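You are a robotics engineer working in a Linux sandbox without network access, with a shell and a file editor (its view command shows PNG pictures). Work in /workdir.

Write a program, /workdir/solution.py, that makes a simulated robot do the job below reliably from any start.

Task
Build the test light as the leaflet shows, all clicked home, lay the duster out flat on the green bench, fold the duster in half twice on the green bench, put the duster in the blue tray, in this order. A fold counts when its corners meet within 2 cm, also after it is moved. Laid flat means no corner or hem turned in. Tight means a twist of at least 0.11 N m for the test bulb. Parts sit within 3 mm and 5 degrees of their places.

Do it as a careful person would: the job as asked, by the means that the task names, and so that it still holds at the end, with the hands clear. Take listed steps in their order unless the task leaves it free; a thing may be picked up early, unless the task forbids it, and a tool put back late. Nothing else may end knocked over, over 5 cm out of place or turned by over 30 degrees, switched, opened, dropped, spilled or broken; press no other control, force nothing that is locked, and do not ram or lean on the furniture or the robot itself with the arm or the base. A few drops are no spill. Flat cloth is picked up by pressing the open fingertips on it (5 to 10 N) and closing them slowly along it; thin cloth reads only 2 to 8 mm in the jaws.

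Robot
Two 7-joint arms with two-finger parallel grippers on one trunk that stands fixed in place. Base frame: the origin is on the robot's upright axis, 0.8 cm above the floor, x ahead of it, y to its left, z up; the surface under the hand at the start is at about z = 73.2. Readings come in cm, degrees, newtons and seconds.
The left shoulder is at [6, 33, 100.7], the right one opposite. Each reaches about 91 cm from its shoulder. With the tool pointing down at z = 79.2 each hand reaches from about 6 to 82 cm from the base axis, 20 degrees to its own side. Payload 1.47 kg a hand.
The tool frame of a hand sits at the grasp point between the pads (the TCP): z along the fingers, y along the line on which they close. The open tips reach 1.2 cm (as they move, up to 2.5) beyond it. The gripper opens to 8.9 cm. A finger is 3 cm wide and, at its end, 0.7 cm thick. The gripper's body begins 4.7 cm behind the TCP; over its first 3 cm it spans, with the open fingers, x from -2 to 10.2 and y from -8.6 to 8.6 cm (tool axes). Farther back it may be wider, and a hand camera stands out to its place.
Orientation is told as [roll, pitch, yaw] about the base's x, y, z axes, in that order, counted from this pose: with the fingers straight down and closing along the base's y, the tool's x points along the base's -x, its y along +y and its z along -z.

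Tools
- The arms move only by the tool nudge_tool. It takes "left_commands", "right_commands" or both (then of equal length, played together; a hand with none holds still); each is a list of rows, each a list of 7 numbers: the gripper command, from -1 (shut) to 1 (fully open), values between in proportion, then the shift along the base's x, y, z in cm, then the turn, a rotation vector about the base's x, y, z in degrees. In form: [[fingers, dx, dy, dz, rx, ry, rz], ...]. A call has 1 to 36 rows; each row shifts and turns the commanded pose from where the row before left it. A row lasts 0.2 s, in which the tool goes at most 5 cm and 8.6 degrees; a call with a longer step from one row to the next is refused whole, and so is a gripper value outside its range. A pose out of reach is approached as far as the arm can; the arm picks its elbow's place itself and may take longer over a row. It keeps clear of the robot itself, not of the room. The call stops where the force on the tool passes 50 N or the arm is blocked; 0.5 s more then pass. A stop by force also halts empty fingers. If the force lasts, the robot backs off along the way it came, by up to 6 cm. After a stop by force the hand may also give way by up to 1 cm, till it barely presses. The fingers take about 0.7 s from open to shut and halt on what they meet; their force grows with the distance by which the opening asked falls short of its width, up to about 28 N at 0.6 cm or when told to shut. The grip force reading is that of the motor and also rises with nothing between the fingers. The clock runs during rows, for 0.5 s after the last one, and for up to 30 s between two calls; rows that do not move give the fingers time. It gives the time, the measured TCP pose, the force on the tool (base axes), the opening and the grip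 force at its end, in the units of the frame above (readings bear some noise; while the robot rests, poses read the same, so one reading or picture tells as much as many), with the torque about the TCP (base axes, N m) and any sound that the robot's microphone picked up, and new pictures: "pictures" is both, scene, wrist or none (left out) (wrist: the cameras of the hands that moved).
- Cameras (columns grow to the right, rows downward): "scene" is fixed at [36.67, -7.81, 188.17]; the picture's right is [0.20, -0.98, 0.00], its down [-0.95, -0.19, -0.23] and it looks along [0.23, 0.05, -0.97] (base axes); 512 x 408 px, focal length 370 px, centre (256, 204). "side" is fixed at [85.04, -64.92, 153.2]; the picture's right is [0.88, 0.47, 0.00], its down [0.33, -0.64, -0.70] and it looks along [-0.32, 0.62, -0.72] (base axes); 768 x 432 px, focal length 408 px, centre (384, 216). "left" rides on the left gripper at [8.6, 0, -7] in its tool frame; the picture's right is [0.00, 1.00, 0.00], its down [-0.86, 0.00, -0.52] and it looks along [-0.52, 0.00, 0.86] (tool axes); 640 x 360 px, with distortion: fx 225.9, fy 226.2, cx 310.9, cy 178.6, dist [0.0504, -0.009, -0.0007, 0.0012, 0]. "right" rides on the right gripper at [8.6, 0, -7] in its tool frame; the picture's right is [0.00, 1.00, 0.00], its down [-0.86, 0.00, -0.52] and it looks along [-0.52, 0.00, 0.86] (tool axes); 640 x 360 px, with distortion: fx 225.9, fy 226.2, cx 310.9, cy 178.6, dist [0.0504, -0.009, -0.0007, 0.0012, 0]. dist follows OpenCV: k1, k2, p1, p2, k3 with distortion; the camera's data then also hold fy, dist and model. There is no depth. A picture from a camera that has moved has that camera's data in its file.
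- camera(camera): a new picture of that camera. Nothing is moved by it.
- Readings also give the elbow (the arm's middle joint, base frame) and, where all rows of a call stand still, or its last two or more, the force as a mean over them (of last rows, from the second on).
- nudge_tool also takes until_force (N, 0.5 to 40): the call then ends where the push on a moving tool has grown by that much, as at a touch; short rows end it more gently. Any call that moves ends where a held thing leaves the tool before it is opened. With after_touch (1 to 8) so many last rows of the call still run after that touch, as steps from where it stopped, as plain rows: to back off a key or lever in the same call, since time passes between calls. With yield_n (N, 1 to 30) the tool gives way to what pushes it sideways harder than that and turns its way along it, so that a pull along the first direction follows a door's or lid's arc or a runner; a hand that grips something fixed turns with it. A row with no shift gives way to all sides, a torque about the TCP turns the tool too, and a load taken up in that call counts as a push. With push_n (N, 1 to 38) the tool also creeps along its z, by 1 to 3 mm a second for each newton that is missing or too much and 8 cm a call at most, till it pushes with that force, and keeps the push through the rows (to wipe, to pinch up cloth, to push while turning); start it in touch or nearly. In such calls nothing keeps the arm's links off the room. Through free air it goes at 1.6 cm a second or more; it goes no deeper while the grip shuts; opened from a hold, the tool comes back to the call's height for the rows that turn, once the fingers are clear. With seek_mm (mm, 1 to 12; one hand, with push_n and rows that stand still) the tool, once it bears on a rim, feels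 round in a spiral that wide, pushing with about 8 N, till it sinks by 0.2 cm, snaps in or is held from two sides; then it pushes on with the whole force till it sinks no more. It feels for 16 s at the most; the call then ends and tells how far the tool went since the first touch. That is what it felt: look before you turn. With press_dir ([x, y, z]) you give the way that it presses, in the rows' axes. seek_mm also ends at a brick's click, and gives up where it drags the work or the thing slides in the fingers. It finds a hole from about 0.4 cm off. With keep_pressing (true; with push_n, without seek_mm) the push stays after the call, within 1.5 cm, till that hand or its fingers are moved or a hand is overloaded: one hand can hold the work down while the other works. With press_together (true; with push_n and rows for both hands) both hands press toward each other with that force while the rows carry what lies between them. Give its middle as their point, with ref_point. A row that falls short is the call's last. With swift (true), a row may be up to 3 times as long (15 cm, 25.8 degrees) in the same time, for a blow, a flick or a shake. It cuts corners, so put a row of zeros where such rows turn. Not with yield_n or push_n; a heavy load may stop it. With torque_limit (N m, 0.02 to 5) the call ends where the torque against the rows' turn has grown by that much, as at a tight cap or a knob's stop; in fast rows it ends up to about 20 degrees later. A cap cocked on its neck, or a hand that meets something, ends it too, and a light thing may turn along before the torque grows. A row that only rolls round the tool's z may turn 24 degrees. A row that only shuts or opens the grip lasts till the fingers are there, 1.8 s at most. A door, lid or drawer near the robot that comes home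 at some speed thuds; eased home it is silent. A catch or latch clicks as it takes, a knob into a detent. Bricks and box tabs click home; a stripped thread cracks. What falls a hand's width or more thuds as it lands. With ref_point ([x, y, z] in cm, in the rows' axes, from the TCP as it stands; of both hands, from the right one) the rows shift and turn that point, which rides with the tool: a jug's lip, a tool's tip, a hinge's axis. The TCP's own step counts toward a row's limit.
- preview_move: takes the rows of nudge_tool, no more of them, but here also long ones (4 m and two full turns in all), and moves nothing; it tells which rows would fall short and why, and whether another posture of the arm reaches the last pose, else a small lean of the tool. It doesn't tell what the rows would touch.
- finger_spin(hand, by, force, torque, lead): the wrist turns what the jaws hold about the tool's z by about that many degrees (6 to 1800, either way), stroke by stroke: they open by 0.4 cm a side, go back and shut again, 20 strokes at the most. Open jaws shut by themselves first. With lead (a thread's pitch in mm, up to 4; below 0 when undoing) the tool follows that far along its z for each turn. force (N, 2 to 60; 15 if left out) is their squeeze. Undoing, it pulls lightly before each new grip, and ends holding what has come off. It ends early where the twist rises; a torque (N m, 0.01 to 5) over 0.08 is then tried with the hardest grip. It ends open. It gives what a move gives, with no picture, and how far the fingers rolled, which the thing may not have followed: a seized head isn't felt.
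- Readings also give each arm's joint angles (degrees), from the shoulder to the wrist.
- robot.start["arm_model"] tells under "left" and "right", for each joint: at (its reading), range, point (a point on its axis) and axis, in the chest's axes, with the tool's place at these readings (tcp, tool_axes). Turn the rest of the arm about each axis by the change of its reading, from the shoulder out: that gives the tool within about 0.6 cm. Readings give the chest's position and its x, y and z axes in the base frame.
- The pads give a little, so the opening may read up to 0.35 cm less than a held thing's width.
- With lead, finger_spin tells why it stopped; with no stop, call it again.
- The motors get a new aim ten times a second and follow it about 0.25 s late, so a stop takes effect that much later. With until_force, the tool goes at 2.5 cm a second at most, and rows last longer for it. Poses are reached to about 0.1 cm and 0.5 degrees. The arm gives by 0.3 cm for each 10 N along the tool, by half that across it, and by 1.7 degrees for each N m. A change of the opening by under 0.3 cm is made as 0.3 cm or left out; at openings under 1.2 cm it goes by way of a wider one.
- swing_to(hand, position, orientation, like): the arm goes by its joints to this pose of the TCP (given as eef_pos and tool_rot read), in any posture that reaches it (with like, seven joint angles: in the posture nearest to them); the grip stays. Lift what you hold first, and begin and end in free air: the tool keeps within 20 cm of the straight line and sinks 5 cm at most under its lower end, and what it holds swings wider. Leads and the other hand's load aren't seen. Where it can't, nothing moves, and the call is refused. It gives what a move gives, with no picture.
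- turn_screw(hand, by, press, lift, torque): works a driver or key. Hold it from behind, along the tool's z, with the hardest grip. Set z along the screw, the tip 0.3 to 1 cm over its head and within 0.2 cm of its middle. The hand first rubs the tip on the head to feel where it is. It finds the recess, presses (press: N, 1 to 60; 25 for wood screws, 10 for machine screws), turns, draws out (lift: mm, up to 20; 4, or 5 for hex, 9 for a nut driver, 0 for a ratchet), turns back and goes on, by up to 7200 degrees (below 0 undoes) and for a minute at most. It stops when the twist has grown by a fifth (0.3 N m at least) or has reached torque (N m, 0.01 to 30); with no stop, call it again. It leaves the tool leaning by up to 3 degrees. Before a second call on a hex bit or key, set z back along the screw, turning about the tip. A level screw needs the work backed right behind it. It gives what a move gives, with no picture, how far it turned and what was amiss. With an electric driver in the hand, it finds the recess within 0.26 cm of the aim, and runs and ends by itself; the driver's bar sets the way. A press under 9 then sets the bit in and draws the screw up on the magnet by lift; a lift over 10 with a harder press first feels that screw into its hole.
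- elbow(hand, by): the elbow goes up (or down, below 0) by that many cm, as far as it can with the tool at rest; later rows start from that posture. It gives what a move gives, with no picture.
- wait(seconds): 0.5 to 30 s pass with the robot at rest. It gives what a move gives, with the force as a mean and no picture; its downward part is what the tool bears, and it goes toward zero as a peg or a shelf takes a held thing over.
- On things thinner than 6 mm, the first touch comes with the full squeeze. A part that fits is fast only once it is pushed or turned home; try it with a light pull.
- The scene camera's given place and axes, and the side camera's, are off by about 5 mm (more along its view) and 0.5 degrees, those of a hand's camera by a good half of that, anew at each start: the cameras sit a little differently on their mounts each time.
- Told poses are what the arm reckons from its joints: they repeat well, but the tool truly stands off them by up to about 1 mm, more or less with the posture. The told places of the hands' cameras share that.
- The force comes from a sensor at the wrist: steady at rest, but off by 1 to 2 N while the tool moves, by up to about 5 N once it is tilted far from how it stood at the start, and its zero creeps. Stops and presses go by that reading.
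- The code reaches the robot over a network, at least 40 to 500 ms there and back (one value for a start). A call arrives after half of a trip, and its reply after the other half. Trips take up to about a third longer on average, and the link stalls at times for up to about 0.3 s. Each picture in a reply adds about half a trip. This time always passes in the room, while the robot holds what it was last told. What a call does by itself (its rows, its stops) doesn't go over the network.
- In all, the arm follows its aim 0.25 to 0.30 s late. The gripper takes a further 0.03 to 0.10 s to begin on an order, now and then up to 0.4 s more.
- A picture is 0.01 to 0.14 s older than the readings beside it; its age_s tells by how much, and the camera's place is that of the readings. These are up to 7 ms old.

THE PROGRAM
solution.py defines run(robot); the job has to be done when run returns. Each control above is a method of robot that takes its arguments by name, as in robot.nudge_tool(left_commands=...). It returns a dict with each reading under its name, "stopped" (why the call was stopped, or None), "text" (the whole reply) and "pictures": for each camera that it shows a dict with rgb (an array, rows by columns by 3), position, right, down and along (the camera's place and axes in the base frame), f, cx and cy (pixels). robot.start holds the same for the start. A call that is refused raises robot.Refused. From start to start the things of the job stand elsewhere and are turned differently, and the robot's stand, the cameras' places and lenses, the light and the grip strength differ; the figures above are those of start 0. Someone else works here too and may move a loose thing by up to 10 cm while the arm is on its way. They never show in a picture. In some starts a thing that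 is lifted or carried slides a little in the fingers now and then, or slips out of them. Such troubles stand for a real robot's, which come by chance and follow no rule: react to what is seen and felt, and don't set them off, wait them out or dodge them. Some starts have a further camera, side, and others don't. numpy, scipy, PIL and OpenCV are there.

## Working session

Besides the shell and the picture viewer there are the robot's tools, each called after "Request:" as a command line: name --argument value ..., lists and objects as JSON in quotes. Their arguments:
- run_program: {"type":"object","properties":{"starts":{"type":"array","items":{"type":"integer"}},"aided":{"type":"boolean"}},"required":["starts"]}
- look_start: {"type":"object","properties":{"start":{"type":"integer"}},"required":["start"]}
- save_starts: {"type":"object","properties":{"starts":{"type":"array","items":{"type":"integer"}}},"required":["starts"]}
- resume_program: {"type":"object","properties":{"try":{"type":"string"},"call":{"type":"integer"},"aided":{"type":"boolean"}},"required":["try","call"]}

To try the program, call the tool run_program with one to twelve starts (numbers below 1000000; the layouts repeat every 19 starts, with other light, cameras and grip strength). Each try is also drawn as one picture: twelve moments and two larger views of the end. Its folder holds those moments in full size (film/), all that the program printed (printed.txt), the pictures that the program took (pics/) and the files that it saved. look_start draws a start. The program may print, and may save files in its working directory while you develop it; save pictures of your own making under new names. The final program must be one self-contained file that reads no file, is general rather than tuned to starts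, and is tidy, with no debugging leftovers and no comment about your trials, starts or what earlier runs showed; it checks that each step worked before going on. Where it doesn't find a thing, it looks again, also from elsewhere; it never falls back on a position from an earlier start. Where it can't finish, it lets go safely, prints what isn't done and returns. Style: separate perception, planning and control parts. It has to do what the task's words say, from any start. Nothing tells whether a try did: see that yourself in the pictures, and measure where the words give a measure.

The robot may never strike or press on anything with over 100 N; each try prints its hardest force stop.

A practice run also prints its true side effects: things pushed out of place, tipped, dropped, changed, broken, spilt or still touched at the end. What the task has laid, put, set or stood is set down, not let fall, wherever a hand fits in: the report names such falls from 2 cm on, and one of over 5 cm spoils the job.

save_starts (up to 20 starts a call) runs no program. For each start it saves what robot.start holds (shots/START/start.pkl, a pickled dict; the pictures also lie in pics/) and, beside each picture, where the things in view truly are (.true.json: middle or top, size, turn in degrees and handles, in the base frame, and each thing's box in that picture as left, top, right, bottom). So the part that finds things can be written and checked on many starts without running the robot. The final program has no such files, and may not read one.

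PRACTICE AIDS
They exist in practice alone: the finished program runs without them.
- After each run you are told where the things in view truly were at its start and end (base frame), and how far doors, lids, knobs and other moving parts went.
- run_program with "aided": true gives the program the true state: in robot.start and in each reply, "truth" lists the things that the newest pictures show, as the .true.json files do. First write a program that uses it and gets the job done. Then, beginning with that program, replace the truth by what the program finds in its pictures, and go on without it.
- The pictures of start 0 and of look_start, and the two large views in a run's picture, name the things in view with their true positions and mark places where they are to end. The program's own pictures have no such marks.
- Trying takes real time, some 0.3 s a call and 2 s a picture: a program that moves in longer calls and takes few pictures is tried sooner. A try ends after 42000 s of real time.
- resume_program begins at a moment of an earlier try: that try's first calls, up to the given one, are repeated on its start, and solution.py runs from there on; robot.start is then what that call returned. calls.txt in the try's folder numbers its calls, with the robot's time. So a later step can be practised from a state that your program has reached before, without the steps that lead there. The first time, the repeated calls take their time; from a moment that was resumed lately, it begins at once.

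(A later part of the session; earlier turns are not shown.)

```bash
cd /workdir && cat dev/st.py dev/trace.py dev/w1.py dev/w2.py | head -220; ls runs/165_start111; grep -n "" runs/165_start111/log.txt | tail -40 | cut -c1-220
```

```text
import sys; sys.path.insert(0,'dev')
from lib import *
def state(path):
    k=int(path.split('start')[1].split('/')[0]); f='shots/%d/start.pkl'%k
    class R: start=pickle.load(open(f if os.path.exists(f) else 'shots/%d/start.pkl'%(k%19),'rb'))
    c=Workcell(Link(R)); d=pickle.load(open('runs/'+path+'.state','rb'))
    for h,x in zip(c.hands,d['hands']): h.frame,h.mount,h.told_mount,h.is_calibrated,h.asked=x
    S=c.scene=Scene.__new__(Scene); S.low,S.high,S.clutter=d['low'],d['high'],d['clutter']; S.poses={KIT[i]:P for i,P in d['poses'].items()}; S.fitted=[KIT[i] for i in d['fitted']]; S.tray=d['tray']
    return c,S
def ds(c): return '---' if not c else ' '.join('%s%s%d,%d/%d,%d>%d%s'%(s.hand.side[0],'+-'[s.facing<0],s.roll,s.last_roll,s.lean,s.last_lean,round(np.degrees(np.arctan2(p[:2,2]@c.along,-p[2,2]))),'r'*int(abs(abs(np.degrees(np.arcsin(p[:2,2]@heading(bearing(c.along)+90))))-abs(s.last_roll))>5)) for s,p in zip(c.scoops,c.landing[-2]))+' %.0f,%.0f w%.0f c%.0f'%(*c.hem,bearing(c.along),c.cost)
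import traceback
def after(cls,name,fn):
    f=getattr(cls,name)
    def g(self,*a,**k):
        x=f(self,*a,**k)
        try: fn(self,x,*a,**k)
        except Exception as e: log('traceerr',name,repr(e))
        return x
    setattr(cls,name,g)
def tr(p,h):
    t=TRUTH.get(TN[p])
    return '' if t is None else 'true %s t%d'%(apply(inverse(h.frame),t['centre']),t['tilt'])
def ps(p,P): return '%s t%.0f y%.0f'%(p.middle(P),tilt_of(P),bearing(-P[:3,2]) if abs(P[2,2])<.9 else bearing(P[:3,0]))
TAG=['init']
_print=print
def print(*a,**k):
    _print(*a,**k)
    if 'file' not in k: log('PRINT #%d'%_N[0],*a)
after(Hand,'view',lambda h,v:keep(v,TAG[0],frame=h.frame,side=h.side))
after(Link,'call',lambda L,r,*a,**k:heard(r) and log('   #%d'%_N[0],heard(r)))
after(Workcell,'calibrate',lambda c,x,h,a:log('cal #%d'%_N[0],h.side,(inverse(true_frame(shot_truth(start_id()%19)))@h.frame)[:3,3],(inverse(h.told_mount)@h.mount)[:3,3]))
after(Workcell,'survey',lambda c,x,h,w=False:log('survey #%d v%d'%(_N[0],_V[0]),w,[(p.name[-4:],*p.middle(P)[:2].round().astype(int).tolist()) for p,P in c.scene.poses.items() if p not in c.scene.fitted]))
after(Builder,'inspect',lambda b,x,p:log('inspect #%d v%d'%(_N[0],_V[0]),p.name[-6:],x,ps(p,b.scene.poses[p]),tr(p,b.hand)))
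after(TransferPlanner,'step',lambda s,t,h:log(' plan',s.hand.side,t and '%.0f>%.0f w%.1f o%.1f grip%s to %s'%(180-tilt_of(t.start@t.grip),180-tilt_of(t.goal@t.grip),t.width,t.opening,t.grip[:3,3],t.goal[:2,3].round(1))))
after(Builder,'take',lambda b,x,p,t:log(' took #%d'%_N[0],b.hand.opening))
_sd=Builder.set_down
def sd(b,p,place,seat):
    TAG[0]='held'; b.hand.view(); TAG[0]=p.name[-4:]; log(' over #%d v%d'%(_N[0],_V[0]),(b.hand.pose-place)[:3,3],tr(p,b.hand)); n=_N[0]; x=_sd(b,p,place,seat); log(' set',x,_N[0]-n,(b.hand.pose-place)[:3,3],b.hand.force); return x
Builder.set_down=sd
after(Builder,'latch_holder',lambda b,x,r:log(' latch #%d'%_N[0],x))
after(Builder,'press_home',lambda b,x,p:log(' pressed #%d'%_N[0],np.array(ZS[-3:])-ZS[-4]))
ZS=[]
after(Hand,'touch',lambda h,x,p,*a,**k:ZS.extend([p[2,3],h.pose[2,3]]))
after(Hand,'bear',lambda h,x,*a,**k:ZS.append(h.pose[2,3]))
TW=[]
after(Hand,'nudge',lambda h,x,*a,**k:TW.append(h.twist) if 'twist' in k else 'torque_limit' in k and log(' stroke #%d'%_N[0],x[:30]))
after(Builder,'wring',lambda b,x,*a:(log(' wring #%d'%_N[0],x,np.array(TW[-12:])),TW.clear()))
after(Hand,'bear',lambda h,x,f,*a,**k:f>100 and log('  bear #%d'%_N[0],f,h.force,h.pose[:3,3]))
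def save_state(c,name,folder=None):
    pickle.dump(dict(hands=[(h.frame,h.mount,h.told_mount,h.is_calibrated,h.asked) for h in c.hands],parked=[h.side for h in c.parked],low=c.scene.low,high=c.scene.high,clutter=c.scene.clutter,poses={KIT.index(p):P for p,P in c.scene.poses.items()},fitted=[KIT.index(p) for p in c.scene.fitted],sounds=c.link.sounds,tray=c.scene.tray,folder=folder,call=_N[0]),open(name+'.state','wb')); folder or log('STATE',name,'#%d'%_N[0],'t%.0f'%c.link.reading['clock'])
def load_state(robot,path):
    fix_start(robot); c=Workcell(Link(robot)); d=pickle.load(open(path,'rb'))
    for h,x in zip(c.hands,d['hands']): h.frame,h.mount,h.told_mount,h.is_calibrated,h.asked=x
    c.parked=[h for h in c.hands if h.side in d['parked']]; S=c.scene=Scene.__new__(Scene); S.low,S.high,S.clutter=d['low'],d['high'],d['clutter']; S.poses={KIT[i]:P for i,P in d['poses'].items()}; S.fitted=[KIT[i] for i in d['fitted']]; c.link.sounds+=d['sounds']; S.tray=d.get('tray'); c.folder=d.get('folder'); return c
after(Builder,'fit',lambda b,x,p:save_state(b.cell,p.name.split()[-1]))

def corners(F): return apply(inverse(F),TRUTH['duster']['own_corners'])
def gaps(F):
    C=corners(F); return np.sort([length(a-b) for a,b in itertools.combinations(C,2)])
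_TOP=[0]; LAST=[None]
after(Hand,'view',lambda h,v:LAST.__setitem__(0,v))
def looked(f,d):
    v=LAST[0]; n=len(f.folds); half=(24,18,12)[n]; c=f.place if n==0 else d.middle; k=128/half; F=f.hand.frame
    im=v.sample(v.rgb,at_height(grid(c-half,c+half-1/k,1/k),f.level()))[::-1,::-1,::-1].copy(); C=corners(F)
    for i,p in enumerate(C): cv2.circle(im,(int((c[1]+half-p[1])*k),int((c[0]+half-p[0])*k)),2,[(0,0,255),(255,0,0),(0,0,0),(255,255,255)][i],1)
    G=gaps(F); tag='%d #%d f%d %.2f'%(start_id(),_N[0],n,[TRUTH['duster']['lies_open'],G[1],G[-1]][n]); cv2.putText(im,tag,(3,250),0,.5,(255,255,255),1); cv2.imwrite('top%02d.png'%_TOP[0],im); _TOP[0]+=1
    more=''
    if n: A=d.axes(f.folds[0]); more='%s %s %s'%(np.diff(d.spans(A[0]))[[0,-1],0].round(1),np.diff(d.spans(A[1]))[[0,-1],0].round(1),np.r_[A@(C[:,:2]-d.middle).T,C.T[2:]].round(1).tolist())
    log('look',tag,'v%d'%_V[0],int(is_folded(d,f.folds) if n else is_flat(d,False)),'a%.2f'%(d.area/DUSTER_SIDE**2*2**n),d.middle.round(1),more,*(['oh%.1f/%.1f'%(f.scene.low[0]-d.ends(BACK,0)[0,0],-22.5-np.sort(C[:,0])[1])] if n and d.ends(BACK,0)[0,0]<-22 else []))
    save_state(f.cell,'c%d'%_N[0],{k:v for k,v in f.__dict__.items() if k not in('cell','scene','hand','planner')})
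after(Folder,'look',looked)
after(Folder,'__init__',lambda f,x,c:log('folder #%d'%_N[0],f.place,f.scene.tray[:2,3],f.scene.low,f.scene.high))

def after_static(cls,name,fn):
    f=getattr(cls,name)
    def g(*a,**k):
        x=f(*a,**k)
        try: fn(x,*a,**k)
        except Exception as e: log('traceerr',name,repr(e))
        return x
    setattr(cls,name,staticmethod(g))
def near(h,n=1):
    C=corners(h.frame); p=apply(h.pose,[0,0,2.45]); return C[np.argsort(length(C-p))[:n]]
def slid(t,x,st):
    if len(t.hands)>1: log('  at edge #%d'%_N[0],*[near(h)[0].round(1) for h in t.hands],*[h.read('wrist_force')[2] for h in t.hands])
after(Team,'slide',slid)
def hemlog(x,t,c,w):
    C=corners(t.hands[0].frame); C=C[C[:,2]<4]; C=C[np.argsort(-C[:,1])]
    log('  hem #%d'%_N[0],c.hem.round(),x.round(1).tolist(),'true',(C-at_height(c.hem,0)).round(1).tolist(),*([apply(inverse(h.pose),near(h)[0]).round(1) for h in t.hands] if w>20 else []))
after_static(Folder,'find_hem',hemlog)
def glided(t,x,P,W,step):
    h=t.hands[0]; C=corners(h.frame); p=apply(h.pose,[0,0,2.45])
    if step<1 and len(W)>4: log('  scoop #%d'%_N[0],h.side[0],*[k.opening for k in t.hands],'y%.0f'%p[1],'z',*np.sort(C[:,2])[::-1].round(1)[:(C[:,2]>1).sum()]); cv2.imwrite('shot%03d_scoop.png'%_N[0],cv2.resize(h.view().rgb[60:360,110:510,::-1],(267,200),interpolation=cv2.INTER_AREA))
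after(Team,'glide',glided)
def ds(c): return ' '.join('%s%s%d:%d/%d:%d>%d%s'%(s.hand.side[0],'+-'[s.facing<0],s.roll,s.last_roll,s.lean,s.last_lean,round(np.degrees(np.arctan2(p[:2,2]@c.along,-p[2,2]))),'r'*int(abs(abs(np.degrees(np.arcsin(p[:2,2]@heading(bearing(c.along)+90))))-abs(s.last_roll))>5)) for s,p in zip(c.scoops,c.landing[-2]))+' w%.0f c%.0f'%(bearing(c.along),c.cost)
_th=Folder.take_hem
def th(f,t,c): log('  plan',ds(c)); _th(f,t,c)
Folder.take_hem=th
after(Link,'call',lambda L,r,n,**k:n=='nudge_tool' and 'short' in r['text'] and log('   #%d'%_N[0],'SHORT',extra(r)[:300]))
after(Link,'call',lambda L,r,n,**k:n=='elbow' and log('   elbow #%d'%_N[0],k['hand'][0],np.array(r[k['hand']+'_joint angles']).round().astype(int)))

RESUME=None; LIMIT[0]=2700
_run=run
def run(robot):
    try:
        if not RESUME: return _run(robot)
        c=load_state(robot,'/workdir/runs/'+RESUME+'.state')
        if c.folder: f=Folder.__new__(Folder); f.cell,f.scene,f.hand=c,c.scene,c.left; f.misses=0; f.is_hem_bent=False; f.__dict__.update(c.folder)
        else:
            b=Builder(c)
            for p in KIT:
                if p not in c.scene.fitted: b.fit(p)
            f=Folder(c)
        f.finish()
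    except Exception as e: log('EXC',repr(e),[(f.name,f.lineno) for f in traceback.extract_tb(e.__traceback__) if f.name!='g'][-6:])
class Done(Exception): pass
_l=Folder.look
def look(f):
    d=_l(f)
    if f.folds and not is_folded(d,f.folds): raise Done
    return d
Folder.look=look
LIMIT[0]=3300
_lg=Hand.let_go; _M=[0]
def lg(h):
    _M[0]+=_TOP[0]>0
    if _M[0]>8: raise Done
    _lg(h)
Hand.let_go=lg
calls.txt
film
film.png
holder.state
log.txt
pics
printed.txt
ring.state
solution.py
v
1:  49 cal #26 right [-0.1  -0.18  0.44] [-0.07 -0.15  0.37]
2:  82 cal #50 left [-0.08 -0.1   0.55] [-0.04 -0.34 -0.32]
3: 117 survey #62 v20 False [('lder', 6, 13), ('ring', -16, -7), ('bulb', -9, 5), ('itch', -11, 23), ('idge', -4, 12), ('inal', 18, 5), ('neon', 17, 12)]
4: 132 inspect #68 v22 holder True [ 6.53 12.71  2.  ] t0 y-90 true [ 6.44 12.73  1.95] t0
5: 133  plan left 0>0 w3.8 o5.6 grip[0.   0.   4.43] to [0.  5.2]
6: 146  took #75 3.36
7: 153  over #79 v24 [ 0.05 -0.04  2.1 ] true [0.05 5.13 6.25] t0
8: 179  set True 3 [-0.13  0.11  0.12] [13.18 -5.69  2.9 ]
9: 193    #92 heard: snap
10: 197  pressed #95 [ 0.08 -0.07 -0.06]
11: 197 STATE holder #95 t163
12: 205 inspect #103 v26 t ring True [-16.49  -6.7    0.9 ] t0 y-90 true [-16.5   -6.67   0.85] t0
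13: 205  plan left 0>0 w4.6 o6.4 grip[0.   0.   2.49] to [0.  5.2]
14: 217  took #110 4.45
15: 223  over #114 v28 [-0.01  0.04  3.73] true [-0.03  5.25  8.55] t0
16: 229  set True 1 [0.   0.05 0.03] [-0.34 -0.13  0.  ]
17: 240 inspect #124 v30 t ring True [-0.03  5.25  4.99] t2 y-1 true [-0.03  5.25  4.85] t0
18: 240 STATE ring #124 t204
19: 247 inspect #131 v32 t bulb True [-8.68  4.71  1.93] t80 y116 true [-8.83  4.85  1.85] t80
20: 256  plan left 18>18 w4.5 o6.3 grip[-0.43  1.61  5.86] to [ -9.3 -14.3]
21: 270  took #139 4.45
22: 278  over #143 v34 [ 0.01 -0.01  1.53] true [-11.16 -11.23   3.35] t80
23: 281  set True 1 [0.03 0.01 0.02] [0.16 0.27 0.5 ]
24: 291 inspect #154 v36 t bulb True [-11.12 -11.18   1.93] t80 y-59 true [-11.07 -11.25   1.85] t80
25: 291  plan left 33>47 w4.5 o6.3 grip[0.   0.77 6.27] to [0.  5.2]
26: 302  took #161 4.4
27: 304    # 163 swing_to was refused: it found no way there; nothing moved
28: 313  over #167 v38 [-0.03  0.15  2.99] true [-0.01  5.35 11.55] t1
29: 317    #168 heard: pop
30: 317  set True 1 [-0.01  0.08  0.08] [0.46 0.21 0.8 ]
31: 319    #169 heard: snap
32: 337 inspect #170 v38 t bulb False [0.   5.2  8.64] t0 y0 true [-0.03  5.25  8.55] t0
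33: 341 PRINT #170 Looking the bench over: there is no clear way for the hand's camera
34: 343 PRINT #170 Looking the bench over: there is no clear way for the hand's camera
35: 371 survey #178 v40 False [('bulb', 0, 10), ('itch', -11, 23), ('idge', -4, 12), ('inal', 18, 5), ('neon', 17, 12)]
36: 375 inspect #181 v41 t bulb False [-0.12  9.84  3.89] t0 y-90 true [-0.03  5.25  8.55] t0
37: 424 survey #218 v53 True [('itch', -11, 23), ('idge', -4, 12), ('inal', 18, 5), ('neon', 17, 12)]
38: 484 survey #255 v65 True [('itch', -11, 23), ('idge', -4, 12), ('inal', 18, 5), ('neon', 17, 12)]
39: 484 PRINT #255 Stopped because the test bulb is nowhere to be seen. Not done: fit the test bulb; fit the switch; fit the fuse bridge; fit the probe terminal; fit the pilot neon; lay the duster flat, fold it twice and
```

```bash
cd /workdir && sed -n 158,180p runs/165_start111/calls.txt | cut -c1-250; ls runs/165_start111/v | sed -n 36,42p; sed -n 1,200p dev/hooks.py | cut -c1-260
```

```text
158 256.5 s camera
159 258.8 s nudge_tool
160 260.4 s nudge_tool
161 261.5 s nudge_tool
162 262.8 s nudge_tool
163 267.7 s nudge_tool
164 269.6 s nudge_tool
165 270.7 s wait
166 270.7 s camera
167 274.6 s nudge_tool
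168 276.2 s nudge_tool
169 277.4 s nudge_tool
170 303.7 s nudge_tool
171 309.1 s swing_to
172 310.4 s nudge_tool
173 311.5 s wait
174 311.6 s camera
175 313.2 s swing_to
176 314.3 s wait
177 314.4 s camera
178 318.8 s swing_to
179 319.9 s wait
180 320.0 s camera
035_bulb.pkl
036_bulb.pkl
037_held.pkl
038_bulb.pkl
039_bulb.pkl
040_bulb.pkl
041_bulb.pkl

# ---------------- dev hooks ----------------
import os,time,json,glob,pickle
np.set_printoptions(precision=2,suppress=True,linewidth=190)
_T0=time.time(); _LOG=open('log.txt','w') if 'runs' in os.getcwd() else None
def log(*a): print('%4.0f'%(time.time()-_T0),*a,file=_LOG,flush=True)
def start_id(): return int(os.getcwd().split('start')[-1].split('_')[0])
def shot_truth(i):
    T={}
    for f in glob.glob(f'/workdir/shots/{i}/pics/*.true.json'):
        for t in json.load(open(f))['things']:
            if t['name']=='blue tray' and 'top' not in t: continue
            T[t['name']]=t
    return T
def true_frame(T):
    b=T['green bench']; return pose_of(b['top'],turn(UP*(b['yaw']+90)))@pose_of([-12.5,18.5,0])
TRUTH={}; _N=[0]; LIMIT=[1500]
_call=Link.call
def _logged(self,name,**kw):
    _N[0]+=1
    if _N[0]==1: LIMIT.append(time.time())
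    if time.time()-LIMIT[1]>LIMIT[0]: raise TimeoutError('watchdog')
    try: r=_call(self,name,**kw)
    except Mishap as e: log('   #',_N[0],e); raise
    for t in r.get('truth') or []:
        if t['name']=='blue tray' and 'top' not in t: continue
        TRUTH[t['name']]=t
    if r.get('stopped') and 'asked' not in r['stopped'] and 'seek_mm' not in kw: log('   #',_N[0],name,'STOPPED',r['stopped'])
    return r
Link.call=_logged
_V=[0]
def keep(v,tag,**extra):
    os.makedirs('v',exist_ok=True)
    d=dict(png=cv2.imencode('.png',v.rgb[...,::-1])[1],f=v.focal[0],fy=v.focal[1],cx=v.centre[0],cy=v.centre[1],dist=v.distortion,pose=v.pose,tool=v.tool,opening=v.opening,truth=dict(TRUTH),call=_N[0],**extra)
    pickle.dump(d,open('v/%03d_%s.pkl'%(_V[0],tag),'wb')); _V[0]+=1
def loadv(f):
    d=pickle.load(open(f,'rb')); d['rgb']=cv2.imdecode(d['png'],1)[...,::-1]; v=View(d,d['pose'],d['tool'],d['opening']); v.d=d; return v
def extra(r): return ' | '.join(l.split('; the commanded')[0] for l in r['text'].split('\n') if not l.startswith(('left_','right_','chest','clock','right joints','left joints','stops so far')))
def fix_start(robot):
    """resume support"""
    d=pickle.load(open(f'/workdir/shots/{start_id()%19}/start.pkl','rb'))
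    if 'arm_model' not in robot.start or robot.start.get('clock',1)>0:
        r=robot.wait(seconds=1); r['arm_model']=d['arm_model']
        r['pictures']={c:robot.camera(camera=c)['pictures'][c] for c in('left','right','scene')}
        robot.start=r
def rig(robot):
    fix_start(robot)
    L=Link(robot); T=shot_truth(start_id()); F=true_frame(T); TRUTH.update(T)
    l,r=Hand(L,'left'),Hand(L,'right'); l.frame=r.frame=F
    for h in (l,r): h.asked=0 if h.read('grasp_force')>8 else h.opening
    for t in robot.start.get('truth') or []:
        if t['name']!='blue tray': TRUTH[t['name']]=t
    return L,l,r,F
def tipp(p,R,w): return pose_of(np.array(p,float)-R[:,2]*tip_reach(w),R)
def heard(r): return ' '.join(l for l in r['text'].split('\n') if l.startswith('heard'))
TN={HOLDER:'bulb holder',RING:'skirt ring',BULB:'test bulb',SWITCH:'switch module',FUSE:'fuse bridge',PROBE:'probe terminal',NEON:'pilot neon'}
```

```bash
cd /workdir && cat > /tmp/d1.py <<'E'
import sys; sys.path.insert(0,'dev')
from st import *
c,S=state('165_start111/ring'); h=c.left
v=loadv('runs/165_start111/v/037_held.pkl'); P=raised(v.tool,0.5)
S.poses[BULB]=BULB.seat
J,ok=h.arm.solve(h.frame@P[None]); print(P,J,ok,h.shoulder,azimuth_and_lean(P))
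for more in ([],[h.stands]):
    sp=S.space(more=more)
    print('clear',sp.clearance([P],5.4),[sp.clearance([raised(P,r)],5.4)[0] for r in (1,2,4,8,12)])
    print([w[0][:3,3] for w in sp.ways_up(h,P,J[0],5.4,None)])
for r in (0,2,4,7,11,16): print(r,h.arm.solve(h.frame@raised(P,r)[None]), h.arm.follow(J[0],h.frame@np.array(h.way(P,raised(P,r),1.5))) is None)
print(h.arm.low,h.arm.high)
E
python /tmp/d1.py; cat src/40_arm.py
```

```text
[[ 0.    1.    0.   -0.04]
 [ 0.68 -0.   -0.73  6.13]
 [-0.73  0.   -0.68 14.54]
 [ 0.    0.    0.    1.  ]] [[  1.66   1.33   3.62 137.45  67.71  48.46  56.73]] [ True] [-39.11  31.74  25.95] (np.float64(89.92485917923308), array([  0.05, -46.78]))
clear [0.93] [np.float32(1.5203209), np.float32(2.2895892), np.float32(3.0), np.float32(3.0), np.float32(3.0)]
[array([-0.04,  6.13, 19.  ]), array([-0.04,  6.13, 23.  ]), array([-0.04,  6.13, 28.  ])]
clear [0.93] [np.float32(1.5203209), np.float32(2.2895892), np.float32(3.0), np.float32(3.0), np.float32(3.0)]
[array([-0.04,  6.13, 19.  ]), array([-0.04,  6.13, 23.  ]), array([-0.04,  6.13, 28.  ])]
0 (array([[  1.66,   1.33,   3.62, 137.45,  67.71,  48.46,  56.73]]), array([ True])) False
2 (array([[  1.66,  -1.26,   3.28, 137.1 ,  65.36,  49.95,  60.11]]), array([ True])) False
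4 (array([[  1.59,  -3.65,   2.99, 136.51,  63.12,  51.55,  63.38]]), array([ True])) False
7 (array([[  1.35,  -6.84,   2.67, 135.17,  60.02,  54.16,  68.04]]), array([ True])) False
11 (array([[  0.93, -10.31,   2.32, 132.59,  56.43,  57.94,  73.8 ]]), array([ True])) False
16 (array([[  0.28, -13.37,   2.02, 128.12,  52.82,  63.01,  80.26]]), array([ True])) False
[-175. -116. -175.   -3. -175.  -95. -175.] [175. 118. 175. 181. 175. 178. 175.]
# ======================================================================================
# Planning
# ======================================================================================


class Arm:
    """Kinematics of one arm in the base frame, for many postures at once."""

    def __init__(self, start, side):
        model, chest = start["arm_model"][side], np.array(start["chest position"])
        self.zero = np.array(model["at"])
        self.low, self.high = np.array(model["range"]).T
        self.points, self.axes = np.array(model["point"]) + chest, unit(model["axis"])
        self.tool = pose_of(np.array(model["tcp"]) + chest, turn(turn_vector(np.array(model["tool_axes"]).T)))
        self.shoulder = self.points[0]

    def chain(self, joints):
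        """Tool poses, joint places and joint axes for postures of shape (n, 7)."""
        motion = np.broadcast_to(np.eye(4), (len(joints), 4, 4))
        places, axes = [], []
        for point, axis, angle in zip(self.points, self.axes, (joints - self.zero).T):
            places.append(motion[:, :3, :3] @ point + motion[:, :3, 3])
            axes.append(motion[:, :3, :3] @ axis)
            rotation = turn(angle[:, None] * axis)
            motion = motion @ pose_of(point - rotation @ point, rotation)
        return motion @ self.tool, np.stack(places, 1), np.stack(axes, 1)

    def refine(self, joints, poses, rounds, ease=np.ones(7)):
        """Moves the postures toward the tool poses, and tells which get there with room to spare."""
        for _ in range(rounds):
            tool, places, axes = self.chain(joints)
            twist = np.radians(turn_vector(poses[:, :3, :3] @ np.swapaxes(tool[:, :3, :3], 1, 2)))
            error = np.concatenate([(poses[:, :3, 3] - tool[:, :3, 3]) / 30, twist], 1)
            rates = np.concatenate([np.cross(axes, tool[:, None, :3, 3] - places) / 30, axes], 2) * ease[:, None]
            normal = rates @ np.swapaxes(rates, 1, 2) + 1e-3 * np.eye(7)
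            step = ease * np.degrees(np.linalg.solve(normal, rates @ error[..., None])[..., 0])
            joints = joints + step * np.minimum(1, 20 / (np.abs(step).max(1, keepdims=True) + 1e-9))
        inside = np.all((joints > self.low + 3) & (joints < self.high - 3), 1)
        return joints, inside & (length(error) < 2e-3) & (joints[:, 3] > 24)

    def solve(self, poses):
        """Elbow-up postures for tool poses (n, 4, 4), and which of them are reached."""
        joints = np.tile([0.0, 15, 0, 105, 0, 60, 0], (len(poses), 1))
        wrist = poses[:, :3, 3] - 24 * poses[:, :3, 2]
        joints[:, 0] = bearing(wrist - self.shoulder) * np.sign(self.axes[0, 2])
        tool, _, axes = self.chain(joints)
        roll = np.swapaxes(tool[:, :3, :3], 1, 2) @ poses[:, :3, :3]
        sense = np.sign(np.sum(axes[:, 6] * tool[:, :3, 2], 1))
        joints[:, 6] = sense * np.degrees(np.arctan2(roll[:, 1, 0] - roll[:, 0, 1], roll[:, 0, 0] + roll[:, 1, 1]))
        return self.refine(joints, poses, 16, np.array([1, 1, 0.5, 1, 1, 1, 1]))

    def follow(self, joints, poses):
        """The postures that the arm passes from `joints` along the poses, or None if it can't follow them."""
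        postures = [np.array([joints], float)]
        for pose in poses:
            posture, reached = self.refine(postures[-1], pose[None], 4)
            if not reached[0]:
                return None
            postures.append(posture)
        return np.concatenate(postures)
```

```bash
cd /workdir && cat > dev/d2.py <<'E'
def run(robot):
    c=load_state(robot,'/workdir/runs/165_start111/ring.state')
    pickle.dump({k:v for k,v in c.link.reading.items() if k!='pictures'},open('reading.pkl','wb'))
    h=c.left; log(h.read('joint angles'),h.pose,h.opening)
E
./build.sh dev/trace.py dev/w1.py dev/d2.py
```

```text
(no output)
```

Request:
resume_program --try "165_start111" --call 169 --aided true

```text
start 111: the program ran to its end; ended at 279 s after 4 calls; force stops 0; side effects: none; picture: runs/166_start111/film.png
truly, at the start (base frame, cm): skirt ring middle [36.4, 0.4, 75.6], turned -64.0 degrees; bulb holder middle [54.6, 24.3, 76.7], turned 142.0 degrees; test bulb middle [41.4, 13.3, 76.6], turned 180.0 degrees; switch module middle [35.3, 30.5, 75.9], turned 71.0 degrees; fuse bridge middle [44.9, 21.2, 75.4], turned 59.0 degrees; pilot neon middle [65.0, 25.9, 75.4], turned 72.0 degrees; probe terminal middle [67.9, 19.6, 75.4], turned -24.0 degrees; duster middle [48.5, 39.1, 76.3], its own corners [[38.8, 40.5, 74.8], [46.3, 34.9, 74.8], [50.8, 37.5, 77.8], [50.8, 50.3, 75.0]], 29% lying open; green bench top [67.2, -4.9, 74.7], turned -78.0 degrees; blue tray top [36.8, 63.7, 75.1], turned -78.0 degrees; solder reel middle [56.6, -19.5, 79.0], turned -78.0 degrees; folded beige shorts middle [54.0, -22.7, 77.1], turned -76.0 degrees; folded beige shorts middle [52.5, -24.6, 75.5], turned -79.0 degrees; red tape middle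 [52.1, -29.2, 78.9], turned -78.0 degrees
truly, at the end (base frame, cm): skirt ring middle [49.9, 15.6, 79.6], turned 26.0 degrees; bulb holder middle [49.9, 15.6, 78.9], turned -129.0 degrees; test bulb middle [49.9, 15.6, 83.4], turned 114.0 degrees; switch module middle [35.3, 30.5, 75.9], turned 71.0 degrees; fuse bridge middle [44.9, 21.2, 75.4], turned 59.0 degrees; pilot neon middle [65.0, 25.9, 75.4], turned 72.0 degrees; probe terminal middle [67.9, 19.6, 75.4], turned -24.0 degrees; duster middle [48.5, 39.1, 76.3], its own corners [[38.8, 40.5, 74.8], [46.3, 34.9, 74.8], [50.8, 37.5, 77.8], [50.8, 50.3, 75.0]], 29% lying open; green bench top [67.2, -4.9, 74.7], turned -78.0 degrees; blue tray top [36.8, 63.7, 75.1], turned -78.0 degrees; red tape middle [52.1, -29.2, 78.9], turned -78.0 degrees; folded beige shorts middle [54.0, -22.7, 77.1], turned -76.0 degrees; folded beige shorts middle [52.5, -24.6, 75.5], turned -79.0 degrees; solder reel middle [56.6, -19.5, 79.0], turned -78.0 degrees; leaflet middle [80.5, 25.6, 88.0], turned -78.0 degrees; dish middle [76.0, -21.4, 75.8], turned -78.0 degrees
```

```bash
cd /workdir && cat runs/166_start111/log.txt; cat > /tmp/d1.py <<'E'
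import sys; sys.path.insert(0,'dev')
from st import *
c,S=state('165_start111/ring'); h=c.left; c.link.reading=pickle.load(open('runs/166_start111/reading.pkl','rb'))
S.poses[BULB]=BULB.seat; P=h.pose; J=h.read('joint angles'); U=h.arm.solve(h.frame@P[None])[0][0]
sp=S.space(more=[h.stands]); print(J,U,h.opening,sp.clearance([P],h.opening),sp.elbow_room(h,np.array([J,U])))
ups=sp.ways_up(h,P,J,h.opening,None); print([(w[0][:3,3],w[1]) for w in ups])
around = slab(*[BULB.size.max() + 1] * 2, -1, 1) + BULB.middle(BULB.seat)
for roll in (None,0,80,-80):
    g=sp.viewpoint(h,around,17,UP,roll); F=h.arm.solve(h.frame@g[None])[0][0]; downs=sp.ways_up(h,g,F,8.8,None)
    print(g[:3,3],F,len(downs),[[int(sp.can_swing(h,u,d,None)) for d in downs] for u in ups],[[int(sp.can_swing(h,u,d,None)) for d in sp.detours(h,g)] for u in ups])
    for u in ups[-1:]:
        Q=np.linspace(u[1],downs[-1][1],12); T=inverse(h.frame)@h.arm.chain(Q)[0]; print(sp.elbow_room(h,Q),sp.clearance(T,5.4),T[:,2,3])
E
python /tmp/d1.py
```

```text
 225 [-83.9  40.5  92.1 142.9  10.3  23.7  96.7] [[ 0.    1.    0.   -0.05]
 [ 0.68  0.   -0.73  6.12]
 [-0.73  0.   -0.68 15.57]
 [ 0.    0.    0.    1.  ]] 5.35
[-83.9  40.5  92.1 142.9  10.3  23.7  96.7] [  1.72  -0.09   3.43 137.38  66.6   49.12  58.44] 5.35 [1.51] [18.33 36.35]
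[(array([-0.05,  6.12, 19.  ]), array([-89.36,  39.26,  99.2 , 141.48,  10.64,  28.27,  99.86])), (array([-0.05,  6.12, 23.  ]), array([-94.78,  38.67, 106.48, 138.99,  10.59,  33.68, 103.66])), (array([-0.05,  6.12, 28.  ]), array([-99.56,  38.63, 113.77, 134.74,  10.08,  40.32, 108.46]))]
[-0.41 -0.51 16.04] [ 34.16  18.7   -1.15 101.95 -13.73  71.96 137.09] 4 [[0, 0, 0, 0], [0, 0, 0, 0], [0, 0, 0, 0]] [[0, 0, 0, 0, 0, 0], [0, 0, 0, 0, 0, 0], [0, 0, 0, 0, 0, 0]]
[18.09 19.55 21.68 24.33 27.28 30.34 33.31 36.02 38.31 40.09 41.29 41.9 ] [3.   3.   3.   2.97 1.26 0.44 0.09 0.25 1.94 3.   3.   3.  ] [28.   24.46 20.99 17.89 15.45 13.92 13.46 14.2  16.14 19.21 23.24 28.  ]
[-4.74  8.4  16.04] [ 21.67 -16.4   -0.   150.69  -0.02  27.7    0.02] 4 [[0, 0, 0, 0], [0, 0, 0, 0], [0, 0, 0, 0]] [[0, 0, 0, 0, 0, 0], [0, 0, 0, 0, 0, 0], [0, 0, 0, 0, 0, 0]]
[18.09 20.97 24.33 27.84 31.11 33.83 35.72 36.57 36.28 34.87 32.45 29.22] [ 3.    3.    0.97 -0.33 -0.56 -0.55 -0.06  0.5   1.6   3.    3.    3.  ] [28.   21.08 15.43 11.35  9.    8.42  9.48 11.94 15.45 19.6  23.93 28.  ]
[-3.98  1.09 16.04] [ 37.95   4.34  -1.96 122.92 -21.61  56.1  107.02] 4 [[0, 0, 0, 0], [0, 0, 0, 0], [0, 0, 0, 0]] [[0, 0, 0, 0, 0, 0], [0, 0, 0, 0, 0, 0], [0, 0, 0, 0, 0, 0]]
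[18.09 20.18 22.93 26.05 29.23 32.19 34.66 36.45 37.45 37.6  36.96 35.65] [3.   3.   3.   1.48 0.84 0.66 0.57 0.44 1.49 3.   3.   3.  ] [28.   22.79 18.18 14.5  11.98 10.8  11.03 12.61 15.39 19.12 23.45 28.  ]
[ 2.33 10.42 16.04] [   5.36    4.32    1.96  122.95   21.6    56.1  -107.02] 4 [[0, 0, 0, 0], [0, 0, 0, 0], [0, 0, 0, 0]] [[0, 0, 0, 0, 0, 0], [0, 0, 0, 0, 0, 0], [0, 0, 0, 0, 0, 0]]
[18.09 19.97 22.25 24.77 27.38 29.89 32.17 34.06 35.45 36.28 36.49 36.09] [ 3.    3.    3.    1.68  0.5  -0.34 -0.3   0.95  3.    3.    3.    3.  ] [28.   23.34 19.29 16.09 13.91 12.87 13.   14.29 16.62 19.84 23.71 28.  ]
```

```bash
cd /workdir && ./dg.sh 165 700 | grep . ; for k in 109 107; do sed -n '/ folder /,$p' runs/165_start$k/log.txt | grep -E "edge|plan|scoop|PRINT|STOP" | cut -c1-170 | head -16; done; cat dev/ed.py; grep -n "OVERHANG\|GRIP_READINGS\|CORNER_INSETS\|HEM_RUN\|GRIP_DEPTH" src/10_models.py src/00_head.py
```

```text
100(5) 7p t936 5f0: [0.16 0.16] f1=0.86 f1=0.83 [0.2] f2=0.57 f2=0.45 [0.32] f2=0.32 
104(9) 7p t988 5f0: [0.16 0.16] f1=0.73 f1=0.75 [0.2] f2=0.95 f2=1.36 [0.31] f2=1.03 
105(10) 7p t884 4f0: [0.16 0.16] f1=0.66 f1=0.70 [0.2] f2=1.35 f2=1.78 [0.32] f2=1.31 
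106(11) 7p t841 5f0: [0.15 0.15] f1=1.06 f1=1.02 [0.19] f2=1.99 f2=2.14 [0.31] f2=2.30 
107(12) 7p t995 12f0: [0.0 0.1] {# 606 nudge_tool STOPPED stopped in row 1 (left hand): the arm was blo} {#606 stopped in row 1 (left hand): the arm was block} {# 607 nudge_tool STOPPED stopped in row 3 (left hand): the arm was blo} [0.17 0.0] {# 628 nudge_tool STOPPED stopped in row 1 (left hand): the arm was blo} {#628 stopped in row 1 (left hand): the arm was block} {# 629 nudge_tool STOPPED stopped in row 3 (left hand): the arm was blo} [0.17 0.1] {# 661 nudge_tool STOPPED stopped in row 12 (left hand): the arm was bl} {#661 stopped in row 12 (left hand): the arm was bloc} {# 662 nudge_tool STOPPED stopped in row 3 (left hand): the arm was blo} [0.17 0.0] {# 683 nudge_tool STOPPED stopped in row 12 (left hand
108(13) 7p t954 6f0: [0.17 0.17] f1=1.76 f1=1.68 [0.2] f2=1.62 f2=1.69 [0.31] f2=1.73 
109(14) 7p t967 13f0: [0.0 0.17] {#666 its hem wasn't caught well} [0.0 0.17] {#702 its hem wasn't caught well} [0.0 0.17] {#751 its hem wasn't caught well} [0.17 0.17] f1=2.02 f1=3.18 [0.21] f2=3.37 f2=3.30 [0.28] {#862 its hem wasn't caught well} f2=2.35 f2=2.38 [0.32] f2=2.82 {EXC Done() [('run', 2502), ('run', 2347), ('lg', 2523)]} 
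110(15) 7p t897 5f0: [0.16 0.16] f1=0.84 f1=0.71 [0.2] f2=1.09 f2=1.20 [0.32] f2=1.22 
111(16) 2p t204 0f0: 
112(17) 7p t915 4f0: [0.17 0.17] f1=0.68 [0.2] f2=1.06 f2=1.09 [0.32] f2=0.95 
113(18) 7p t819 5f0: [0.16 0.16] f1=0.64 f1=0.65 [0.2] f2=0.86 f2=0.95 [0.31] f2=0.54 
115(1) 7p t1017 5f0: [0.17 0.17] f1=1.02 f1=1.51 [0.76] {#686 the arm falls short} f1=1.75 f1=1.14 [0.2] f2=2.10 f2=2.33 [0.33] f2=2.72 
1079   at edge #660 [-23.6  37.2  -1. ] [-24.    9.9   0.1] 5.5 6.1
1083   plan l+-17:0/15:10>30 r+0:0/25:10>24r w-180 c11
1095   scoop #664 l 0.0 0.17 y35 z 4.0 1.1
1103 PRINT #666 The duster: its hem wasn't caught well; looking again.
1160   at edge #696 [-23.3  36.7  -1.2] [-23.6   9.7  -0.1] 4.0 7.1
1163   plan l+-17:0/15:10>30 r+0:0/25:10>24r w-180 c10
1172   scoop #700 l 0.0 0.17 y35 z 4.0
1180 PRINT #702 The duster: its hem wasn't caught well; looking again.
1260   at edge #745 [-23.7  36.3  -1.2] [-24.1   9.6   0.3] 5.7 5.8
1264   plan l+-17:0/15:10>30 r+0:0/25:10>24r w-180 c10
1277   scoop #749 l 0.0 0.17 y35 z 4.0
1287 PRINT #751 The duster: its hem wasn't caught well; looking again.
1362   at edge #793 [-23.9  36.    0.2] [-24.    9.8  -0.2] 5.6 4.2
1366   plan l+-17:0/15:10>30 r+0:0/25:10>30 w-180 c9
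1376   scoop #797 l 0.17 0.17 y34 z 3.6 1.2
1485   plan l-0:0/25:10>24 w-180 c1
1165   at edge #600 [-23.9  36.9  -0.6] [-23.9   9.6  -0. ] 4.4 6.1
1169   plan l-17:0/15:-12>30 r-24:0/15:10>30 w-180 c23
1179   scoop #604 l 0.0 0.1 y35 z 2.1 1.3
1185    # 606 nudge_tool STOPPED stopped in row 1 (left hand): the arm was blocked (forearm on something outside); the commanded pose is now the measured one
1185 PRINT #606 The duster: stopped in row 1 (left hand): the arm was blocked (forearm on something outside); the commanded pose is now the measured one; looking again.
1189    # 607 nudge_tool STOPPED stopped in row 3 (left hand): the arm was blocked (forearm on something outside); the commanded pose is now the measured one
1245   at edge #622 [-24.1  39.9   0.8] [-23.7  12.9   0.4] 4.2 5.0
1249   plan l-24:0/15:-12>30 r-10:0/15:10>30 w-180 c41
1260   scoop #626 l 0.17 0.0 y39 z 4.2
1269    # 628 nudge_tool STOPPED stopped in row 1 (left hand): the arm was blocked (forearm on something outside); the commanded pose is now the measured one
1269 PRINT #628 The duster: stopped in row 1 (left hand): the arm was blocked (forearm on something outside); the commanded pose is now the measured one; looking again.
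1275    # 629 nudge_tool STOPPED stopped in row 3 (left hand): the arm was blocked (forearm on something outside); the commanded pose is now the measured one
1346   at edge #655 [-24.1  36.2   0.6] [-24.3   9.8  -0.3] 6.5 6.3
1350   plan l-0:0/25:0>30 r-24:0/15:10>30 w-180 c73
1361   scoop #659 l 0.17 0.1 y31 z 3.6 2.3
1370    # 661 nudge_tool STOPPED stopped in row 12 (left hand): the arm was blocked (forearm on something outside); the commanded pose is now the measured one
def sub(f,a,b,n=1):
    f='/workdir/src/'+f if not '/' in f else f
    import glob; f=glob.glob(f+'*')[0]
    s=open(f).read(); assert s.count(a)>=1,(f,a); open(f,'w').write(s.replace(a,b) if n==0 else s.replace(a,b,n))
def block(f,start,end,new):
    """replace from the line holding `start` up to (not including) the text `end` (None: end of file)"""
    import glob; f=glob.glob('/workdir/src/'+f+'*')[0]
    s=open(f).read(); i=s.index(start); j=len(s) if end is None else s.index(end,i+len(start)); open(f,'w').write(s[:i]+new+s[j:])
src/10_models.py:17:THIN_OVERHANG, THICK_OVERHANG = 1.45, 1.75  # How far a single and a folded hem jut over the bench's edge to be scooped up.
src/10_models.py:18:CORNER_INSETS = 1.7, 4.5, 7  # How far from its side the flat duster is held; the less the better.
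src/10_models.py:20:GRIP_DEPTH = 2.2  # How much of the duster a scoop takes between the fingers.
src/10_models.py:21:GRIP_READINGS = (0.1, 0.28), (0.172, 0.33), (0.28, 0.5)  # What the jaws read on a smooth hem after no, one and two folds.
src/10_models.py:22:HEM_RUN = 3.0  # How far the hands have gone when the lower hem of the hanging duster comes to rest.
```

```bash
cd /workdir && python dev/res5.py 141 149 15 162 165 2>&1 | tail -70 | cut -c1-160
```

```text
141  57( 0) -24.3 0.1 -24. 0.1  l+-10:0/20:10>18 r+0:0/25:10>30 w0 c9 | 0.17 0.17 | 0. 1.8 -0.8 1.2
141  60( 3) -24.3 -0.6 -24.1 -0.1  l+-10:0/20:10>30 r+0:0/25:10>30 w-180 c10 | 0.15 0.15 | 0.9 0.7 -0.6 0.8
141  62( 5) -24.1 -0.8 -24.4 0.  l+-17:0/15:-12>30 r+0:0/25:10>30 w-180 c17 | 0.16 0.16 | 0.4 1.7 -0.1 0.3
141  64( 7) -24.2 -0.9 -24.6 -0.1  l-24:0/15:-12>30 r+10:0/20:10>18 w-180 c61 | 0.0 0.15 | 
141  66( 9) -24.2 0. -24.3 -0.  l+-10:0/20:10>30 r+0:0/25:10>30 w0 c4 | 0.15 0.15 | 0.8 1.6 -0.5 0.5
141  70(13) -24.1 -0.6 -24.5 0.1  l+-10:0/20:10>12 r+0:0/25:10>30 w0 c14 | 0.16 0.16 | 0.8 1.3 1.1 0.8
141  71(14) -24. -1. -24.1 -0.  l-0:0/25:10>30 r+0:0/25:10>30 w-180 c4 | 0.16 0.16 | -0.6 -0.2 -0.3 0.6
141  72(15) -23.8 0.2 -24.2 -0.1  l+-10:0/20:10>18 r+0:0/25:10>30 w0 c8 | 0.16 0.16 | 0.7 1.2 -0.3 0.9
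141  73(16) -24.4 0.1 -24. -0.5  l+-10:0/20:-12>12 r+10:10/20:10>30 w0 c23 | 0.15 0.15 | -0.6 1. -1. 0.7
141  75(18) -24.1 -0.7 -24.3 0.1  l+-10:0/20:10>18 r+0:0/25:10>30 w0 c8 | 0.11 0.16 | 0.9 2.5 -0.5 0.7
149  72(15) -23.8 0.1 -23.9 0.  l+-10:0/20:10>18 r+0:0/25:10>30 w0 c8 | 0.16 0.16 | 1.2 1.1 -0.3 -0.
162  97( 2) -24.1 -0.4 -23.8 0.1  l+-10:0/20:0>24r r+0:0/25:10>30 w0 c10 | 0.17 0.17 | 0.9 0.5 0. 0.3
162  98( 3) -24. -0.2 -23.9 0.4  l+-10:0/20:10>30 r+0:0/25:10>30 w-180 c8 | 0.17 0.17 | 1.1 0.8 -1.4 0.7
162  99( 4) -23.8 0.3 -23.5 1.3  l+-10:0/20:10>30 r+0:0/25:10>30 w-180 c8 | 0.16 0.16 | 0.8 0.3 -0.5 0.5
162 101( 6) -23.9 0.1 -24.1 0.1  l+-10:0/20:0>30 r+0:0/25:10>24 w-180 c10 | 0.16 0.16 | 1.2 0.9 -0.3 0.
162  83( 7) -24.3 -0.1 -24. 0.  l-0:0/25:10>24r r-0:0/15:10>24r w0 c14 | 0.15 0.15 | -1.3 0.4 0.9 -0.2
162 102( 7) -23.9 -0.4 -23.6 0.2  l-17:0/15:-12>30 r-10:0/15:10>30 w-180 c25 | 0.16 0.16 | -0.7 -0.5 1.2 1.2
162 103( 8) -23.8 0.1 -24.4 0.1  l+-10:0/20:0>24r r+0:0/25:10>30 w0 c12 | 0.16 0.16 | 0.6 -0.1 -0.3 -0.7
162  87(11) -23.9 0.2 -24.2 -0.  l+-10:0/20:10>30 r+0:0/25:10>30 w-180 c6 | 0.15 0.15 | 1. 0.2 -1. 0.4
162  92(16) -23.8 -0.3 -23.7 0.3  l+-17:0/15:-12>24r r+0:0/25:10>30 w0 c18 | 0.17 0.17 | 0.9 1.3 -0.6 0.1
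162  93(17) -23.7 0.1 -24.3 0.1  l+-10:0/20:10>24r r+0:0/25:10>30 w0 c8 | 0.16 0.16 | 1.1 1.2 -0.4 0.1
165 115( 1) -23.6 0.1 -23.7 0.1  l+0:0/25:10>30 r+10:10/15:10>30 w0 c14 | 0.17 0.17 | 1.5 -0. -0.8 0.7
165 100( 5) -24. -0.8 -24.2 0.  l+-17:0/15:-12>30 r+0:0/25:10>24 w-180 c16 | 0.16 0.16 | 1. 1.2 -0.2 0.
165 104( 9) -23.8 0.1 -24.1 0.1  l+-10:0/20:10>24r r+0:0/25:10>30 w0 c7 | 0.16 0.16 | 1.3 1.5 -0.3 0.2
165 105(10) -23.9 -0.6 -23.8 -0.  l+-10:0/20:10>24r r+0:0/25:10>30 w0 c7 | 0.16 0.16 | 1.1 1.4 -0.3 0.3
165 106(11) -23.8 0.3 -24.2 -0.1  l+-10:0/20:10>30 r+0:0/25:10>30 w-180 c6 | 0.15 0.15 | 1.2 0.2 -1.1 0.7
165 107(12) -23.9 -0.6 -23.9 -0.  l-17:0/15:-12>30 r-24:0/15:10>30 w-180 c23 | 0.0 0.1 | 
165 107(12) -24.1 0.8 -23.7 0.4  l-24:0/15:-12>30 r-10:0/15:10>30 w-180 c41 | 0.17 0.0 | 
165 107(12) -24.1 0.6 -24.3 -0.3  l-0:0/25:0>30 r-24:0/15:10>30 w-180 c73 | 0.17 0.1 | 
165 107(12) -24.3 0. -23.7 0.6  l-0:0/25:0>30 r-24:0/15:10>30 w-180 c75 | 0.17 0.0 | 
165 107(12) -23.6 0.3 -23.6 -0.  l-0:0/25:-12>30 r-24:0/15:10>30 w-180 c41 | 0.17 0.17 | -3.8 0.7 1. 1.7
165 108(13) -24.1 -0.2 -23.9 0.1  l+-10:0/20:10>24r r+0:0/25:10>30 w0 c9 | 0.17 0.17 | 0.9 0.7 0.2 1.1
165 109(14) -23.6 -1. -24. 0.1  l+-17:0/15:10>30 r+0:0/25:10>24r w-180 c11 | 0.0 0.17 | 
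165 109(14) -23.3 -1.2 -23.6 -0.1  l+-17:0/15:10>30 r+0:0/25:10>24r w-180 c10 | 0.0 0.17 | 
165 109(14) -23.7 -1.2 -24.1 0.3  l+-17:0/15:10>30 r+0:0/25:10>24r w-180 c10 | 0.0 0.17 | 
165 109(14) -23.9 0.2 -24. -0.2  l+-17:0/15:10>30 r+0:0/25:10>30 w-180 c9 | 0.17 0.17 | 2.2 2.8 -0.8 0.3
165 110(15) -23.7 0.1 -24. -0.  l+-10:0/20:10>24r r+0:0/25:10>30 w0 c7 | 0.16 0.16 | 1.3 1.3 -0.1 0.4
165 112(17) -23.7 0.1 -23.8 0.2  l+-10:0/20:10>24r r+0:0/25:10>30 w0 c8 | 0.17 0.17 | 1.3 1. -0.2 -0.1
165 113(18) -23.8 0. -23.9 0.1  l+-10:0/20:10>24r r+0:0/25:10>30 w0 c7 | 0.16 0.16 | 1. 1.2 -0.2 0.5
```

```bash
cd /workdir && cat > /tmp/d3.py <<'E'
import glob,re,collections,numpy as np
R=collections.defaultdict(list); seen=set()
for f in sorted(glob.glob('runs/1[0-9][0-9]_*/log.txt')):
    t=open(f).read()
    if ' folder ' not in t or 'at edge' not in t: continue
    pre,post=t.split('at edge',1); n=pre.count(' f0 ')-1
    m=re.findall(r'\[([^\]]*)\]',post.split('\n')[0]); a,b=[np.array(x.split(),float) for x in m[:2]]
    R[n].append((a[2],b[2]))
for n in sorted(R):
    A=np.array(R[n]); print(n,len(A),'L droop',(A[:,0]<-0.45).sum(),'R droop',(A[:,1]<-0.45).sum(),np.sort(A[:,0])[:8])
E
python /tmp/d3.py
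```

```text
2 3 L droop 1 R droop 0 [-0.6 -0.2  0.2]
3 4 L droop 3 R droop 0 [-0.6 -0.6 -0.5  0.1]
4 40 L droop 13 R droop 0 [-1.  -1.  -1.  -0.9 -0.9 -0.8 -0.8 -0.8]
5 4 L droop 1 R droop 0 [-0.7 -0.2  0.   0.1]
6 15 L droop 3 R droop 1 [-0.7 -0.6 -0.5 -0.4 -0.3  0.  -0.   0. ]
7 2 L droop 1 R droop 1 [-4.1 -0. ]
8 1 L droop 0 R droop 0 [0.2]
10 1 L droop 0 R droop 0 [-0.3]
15 1 L droop 1 R droop 0 [-0.6]
```

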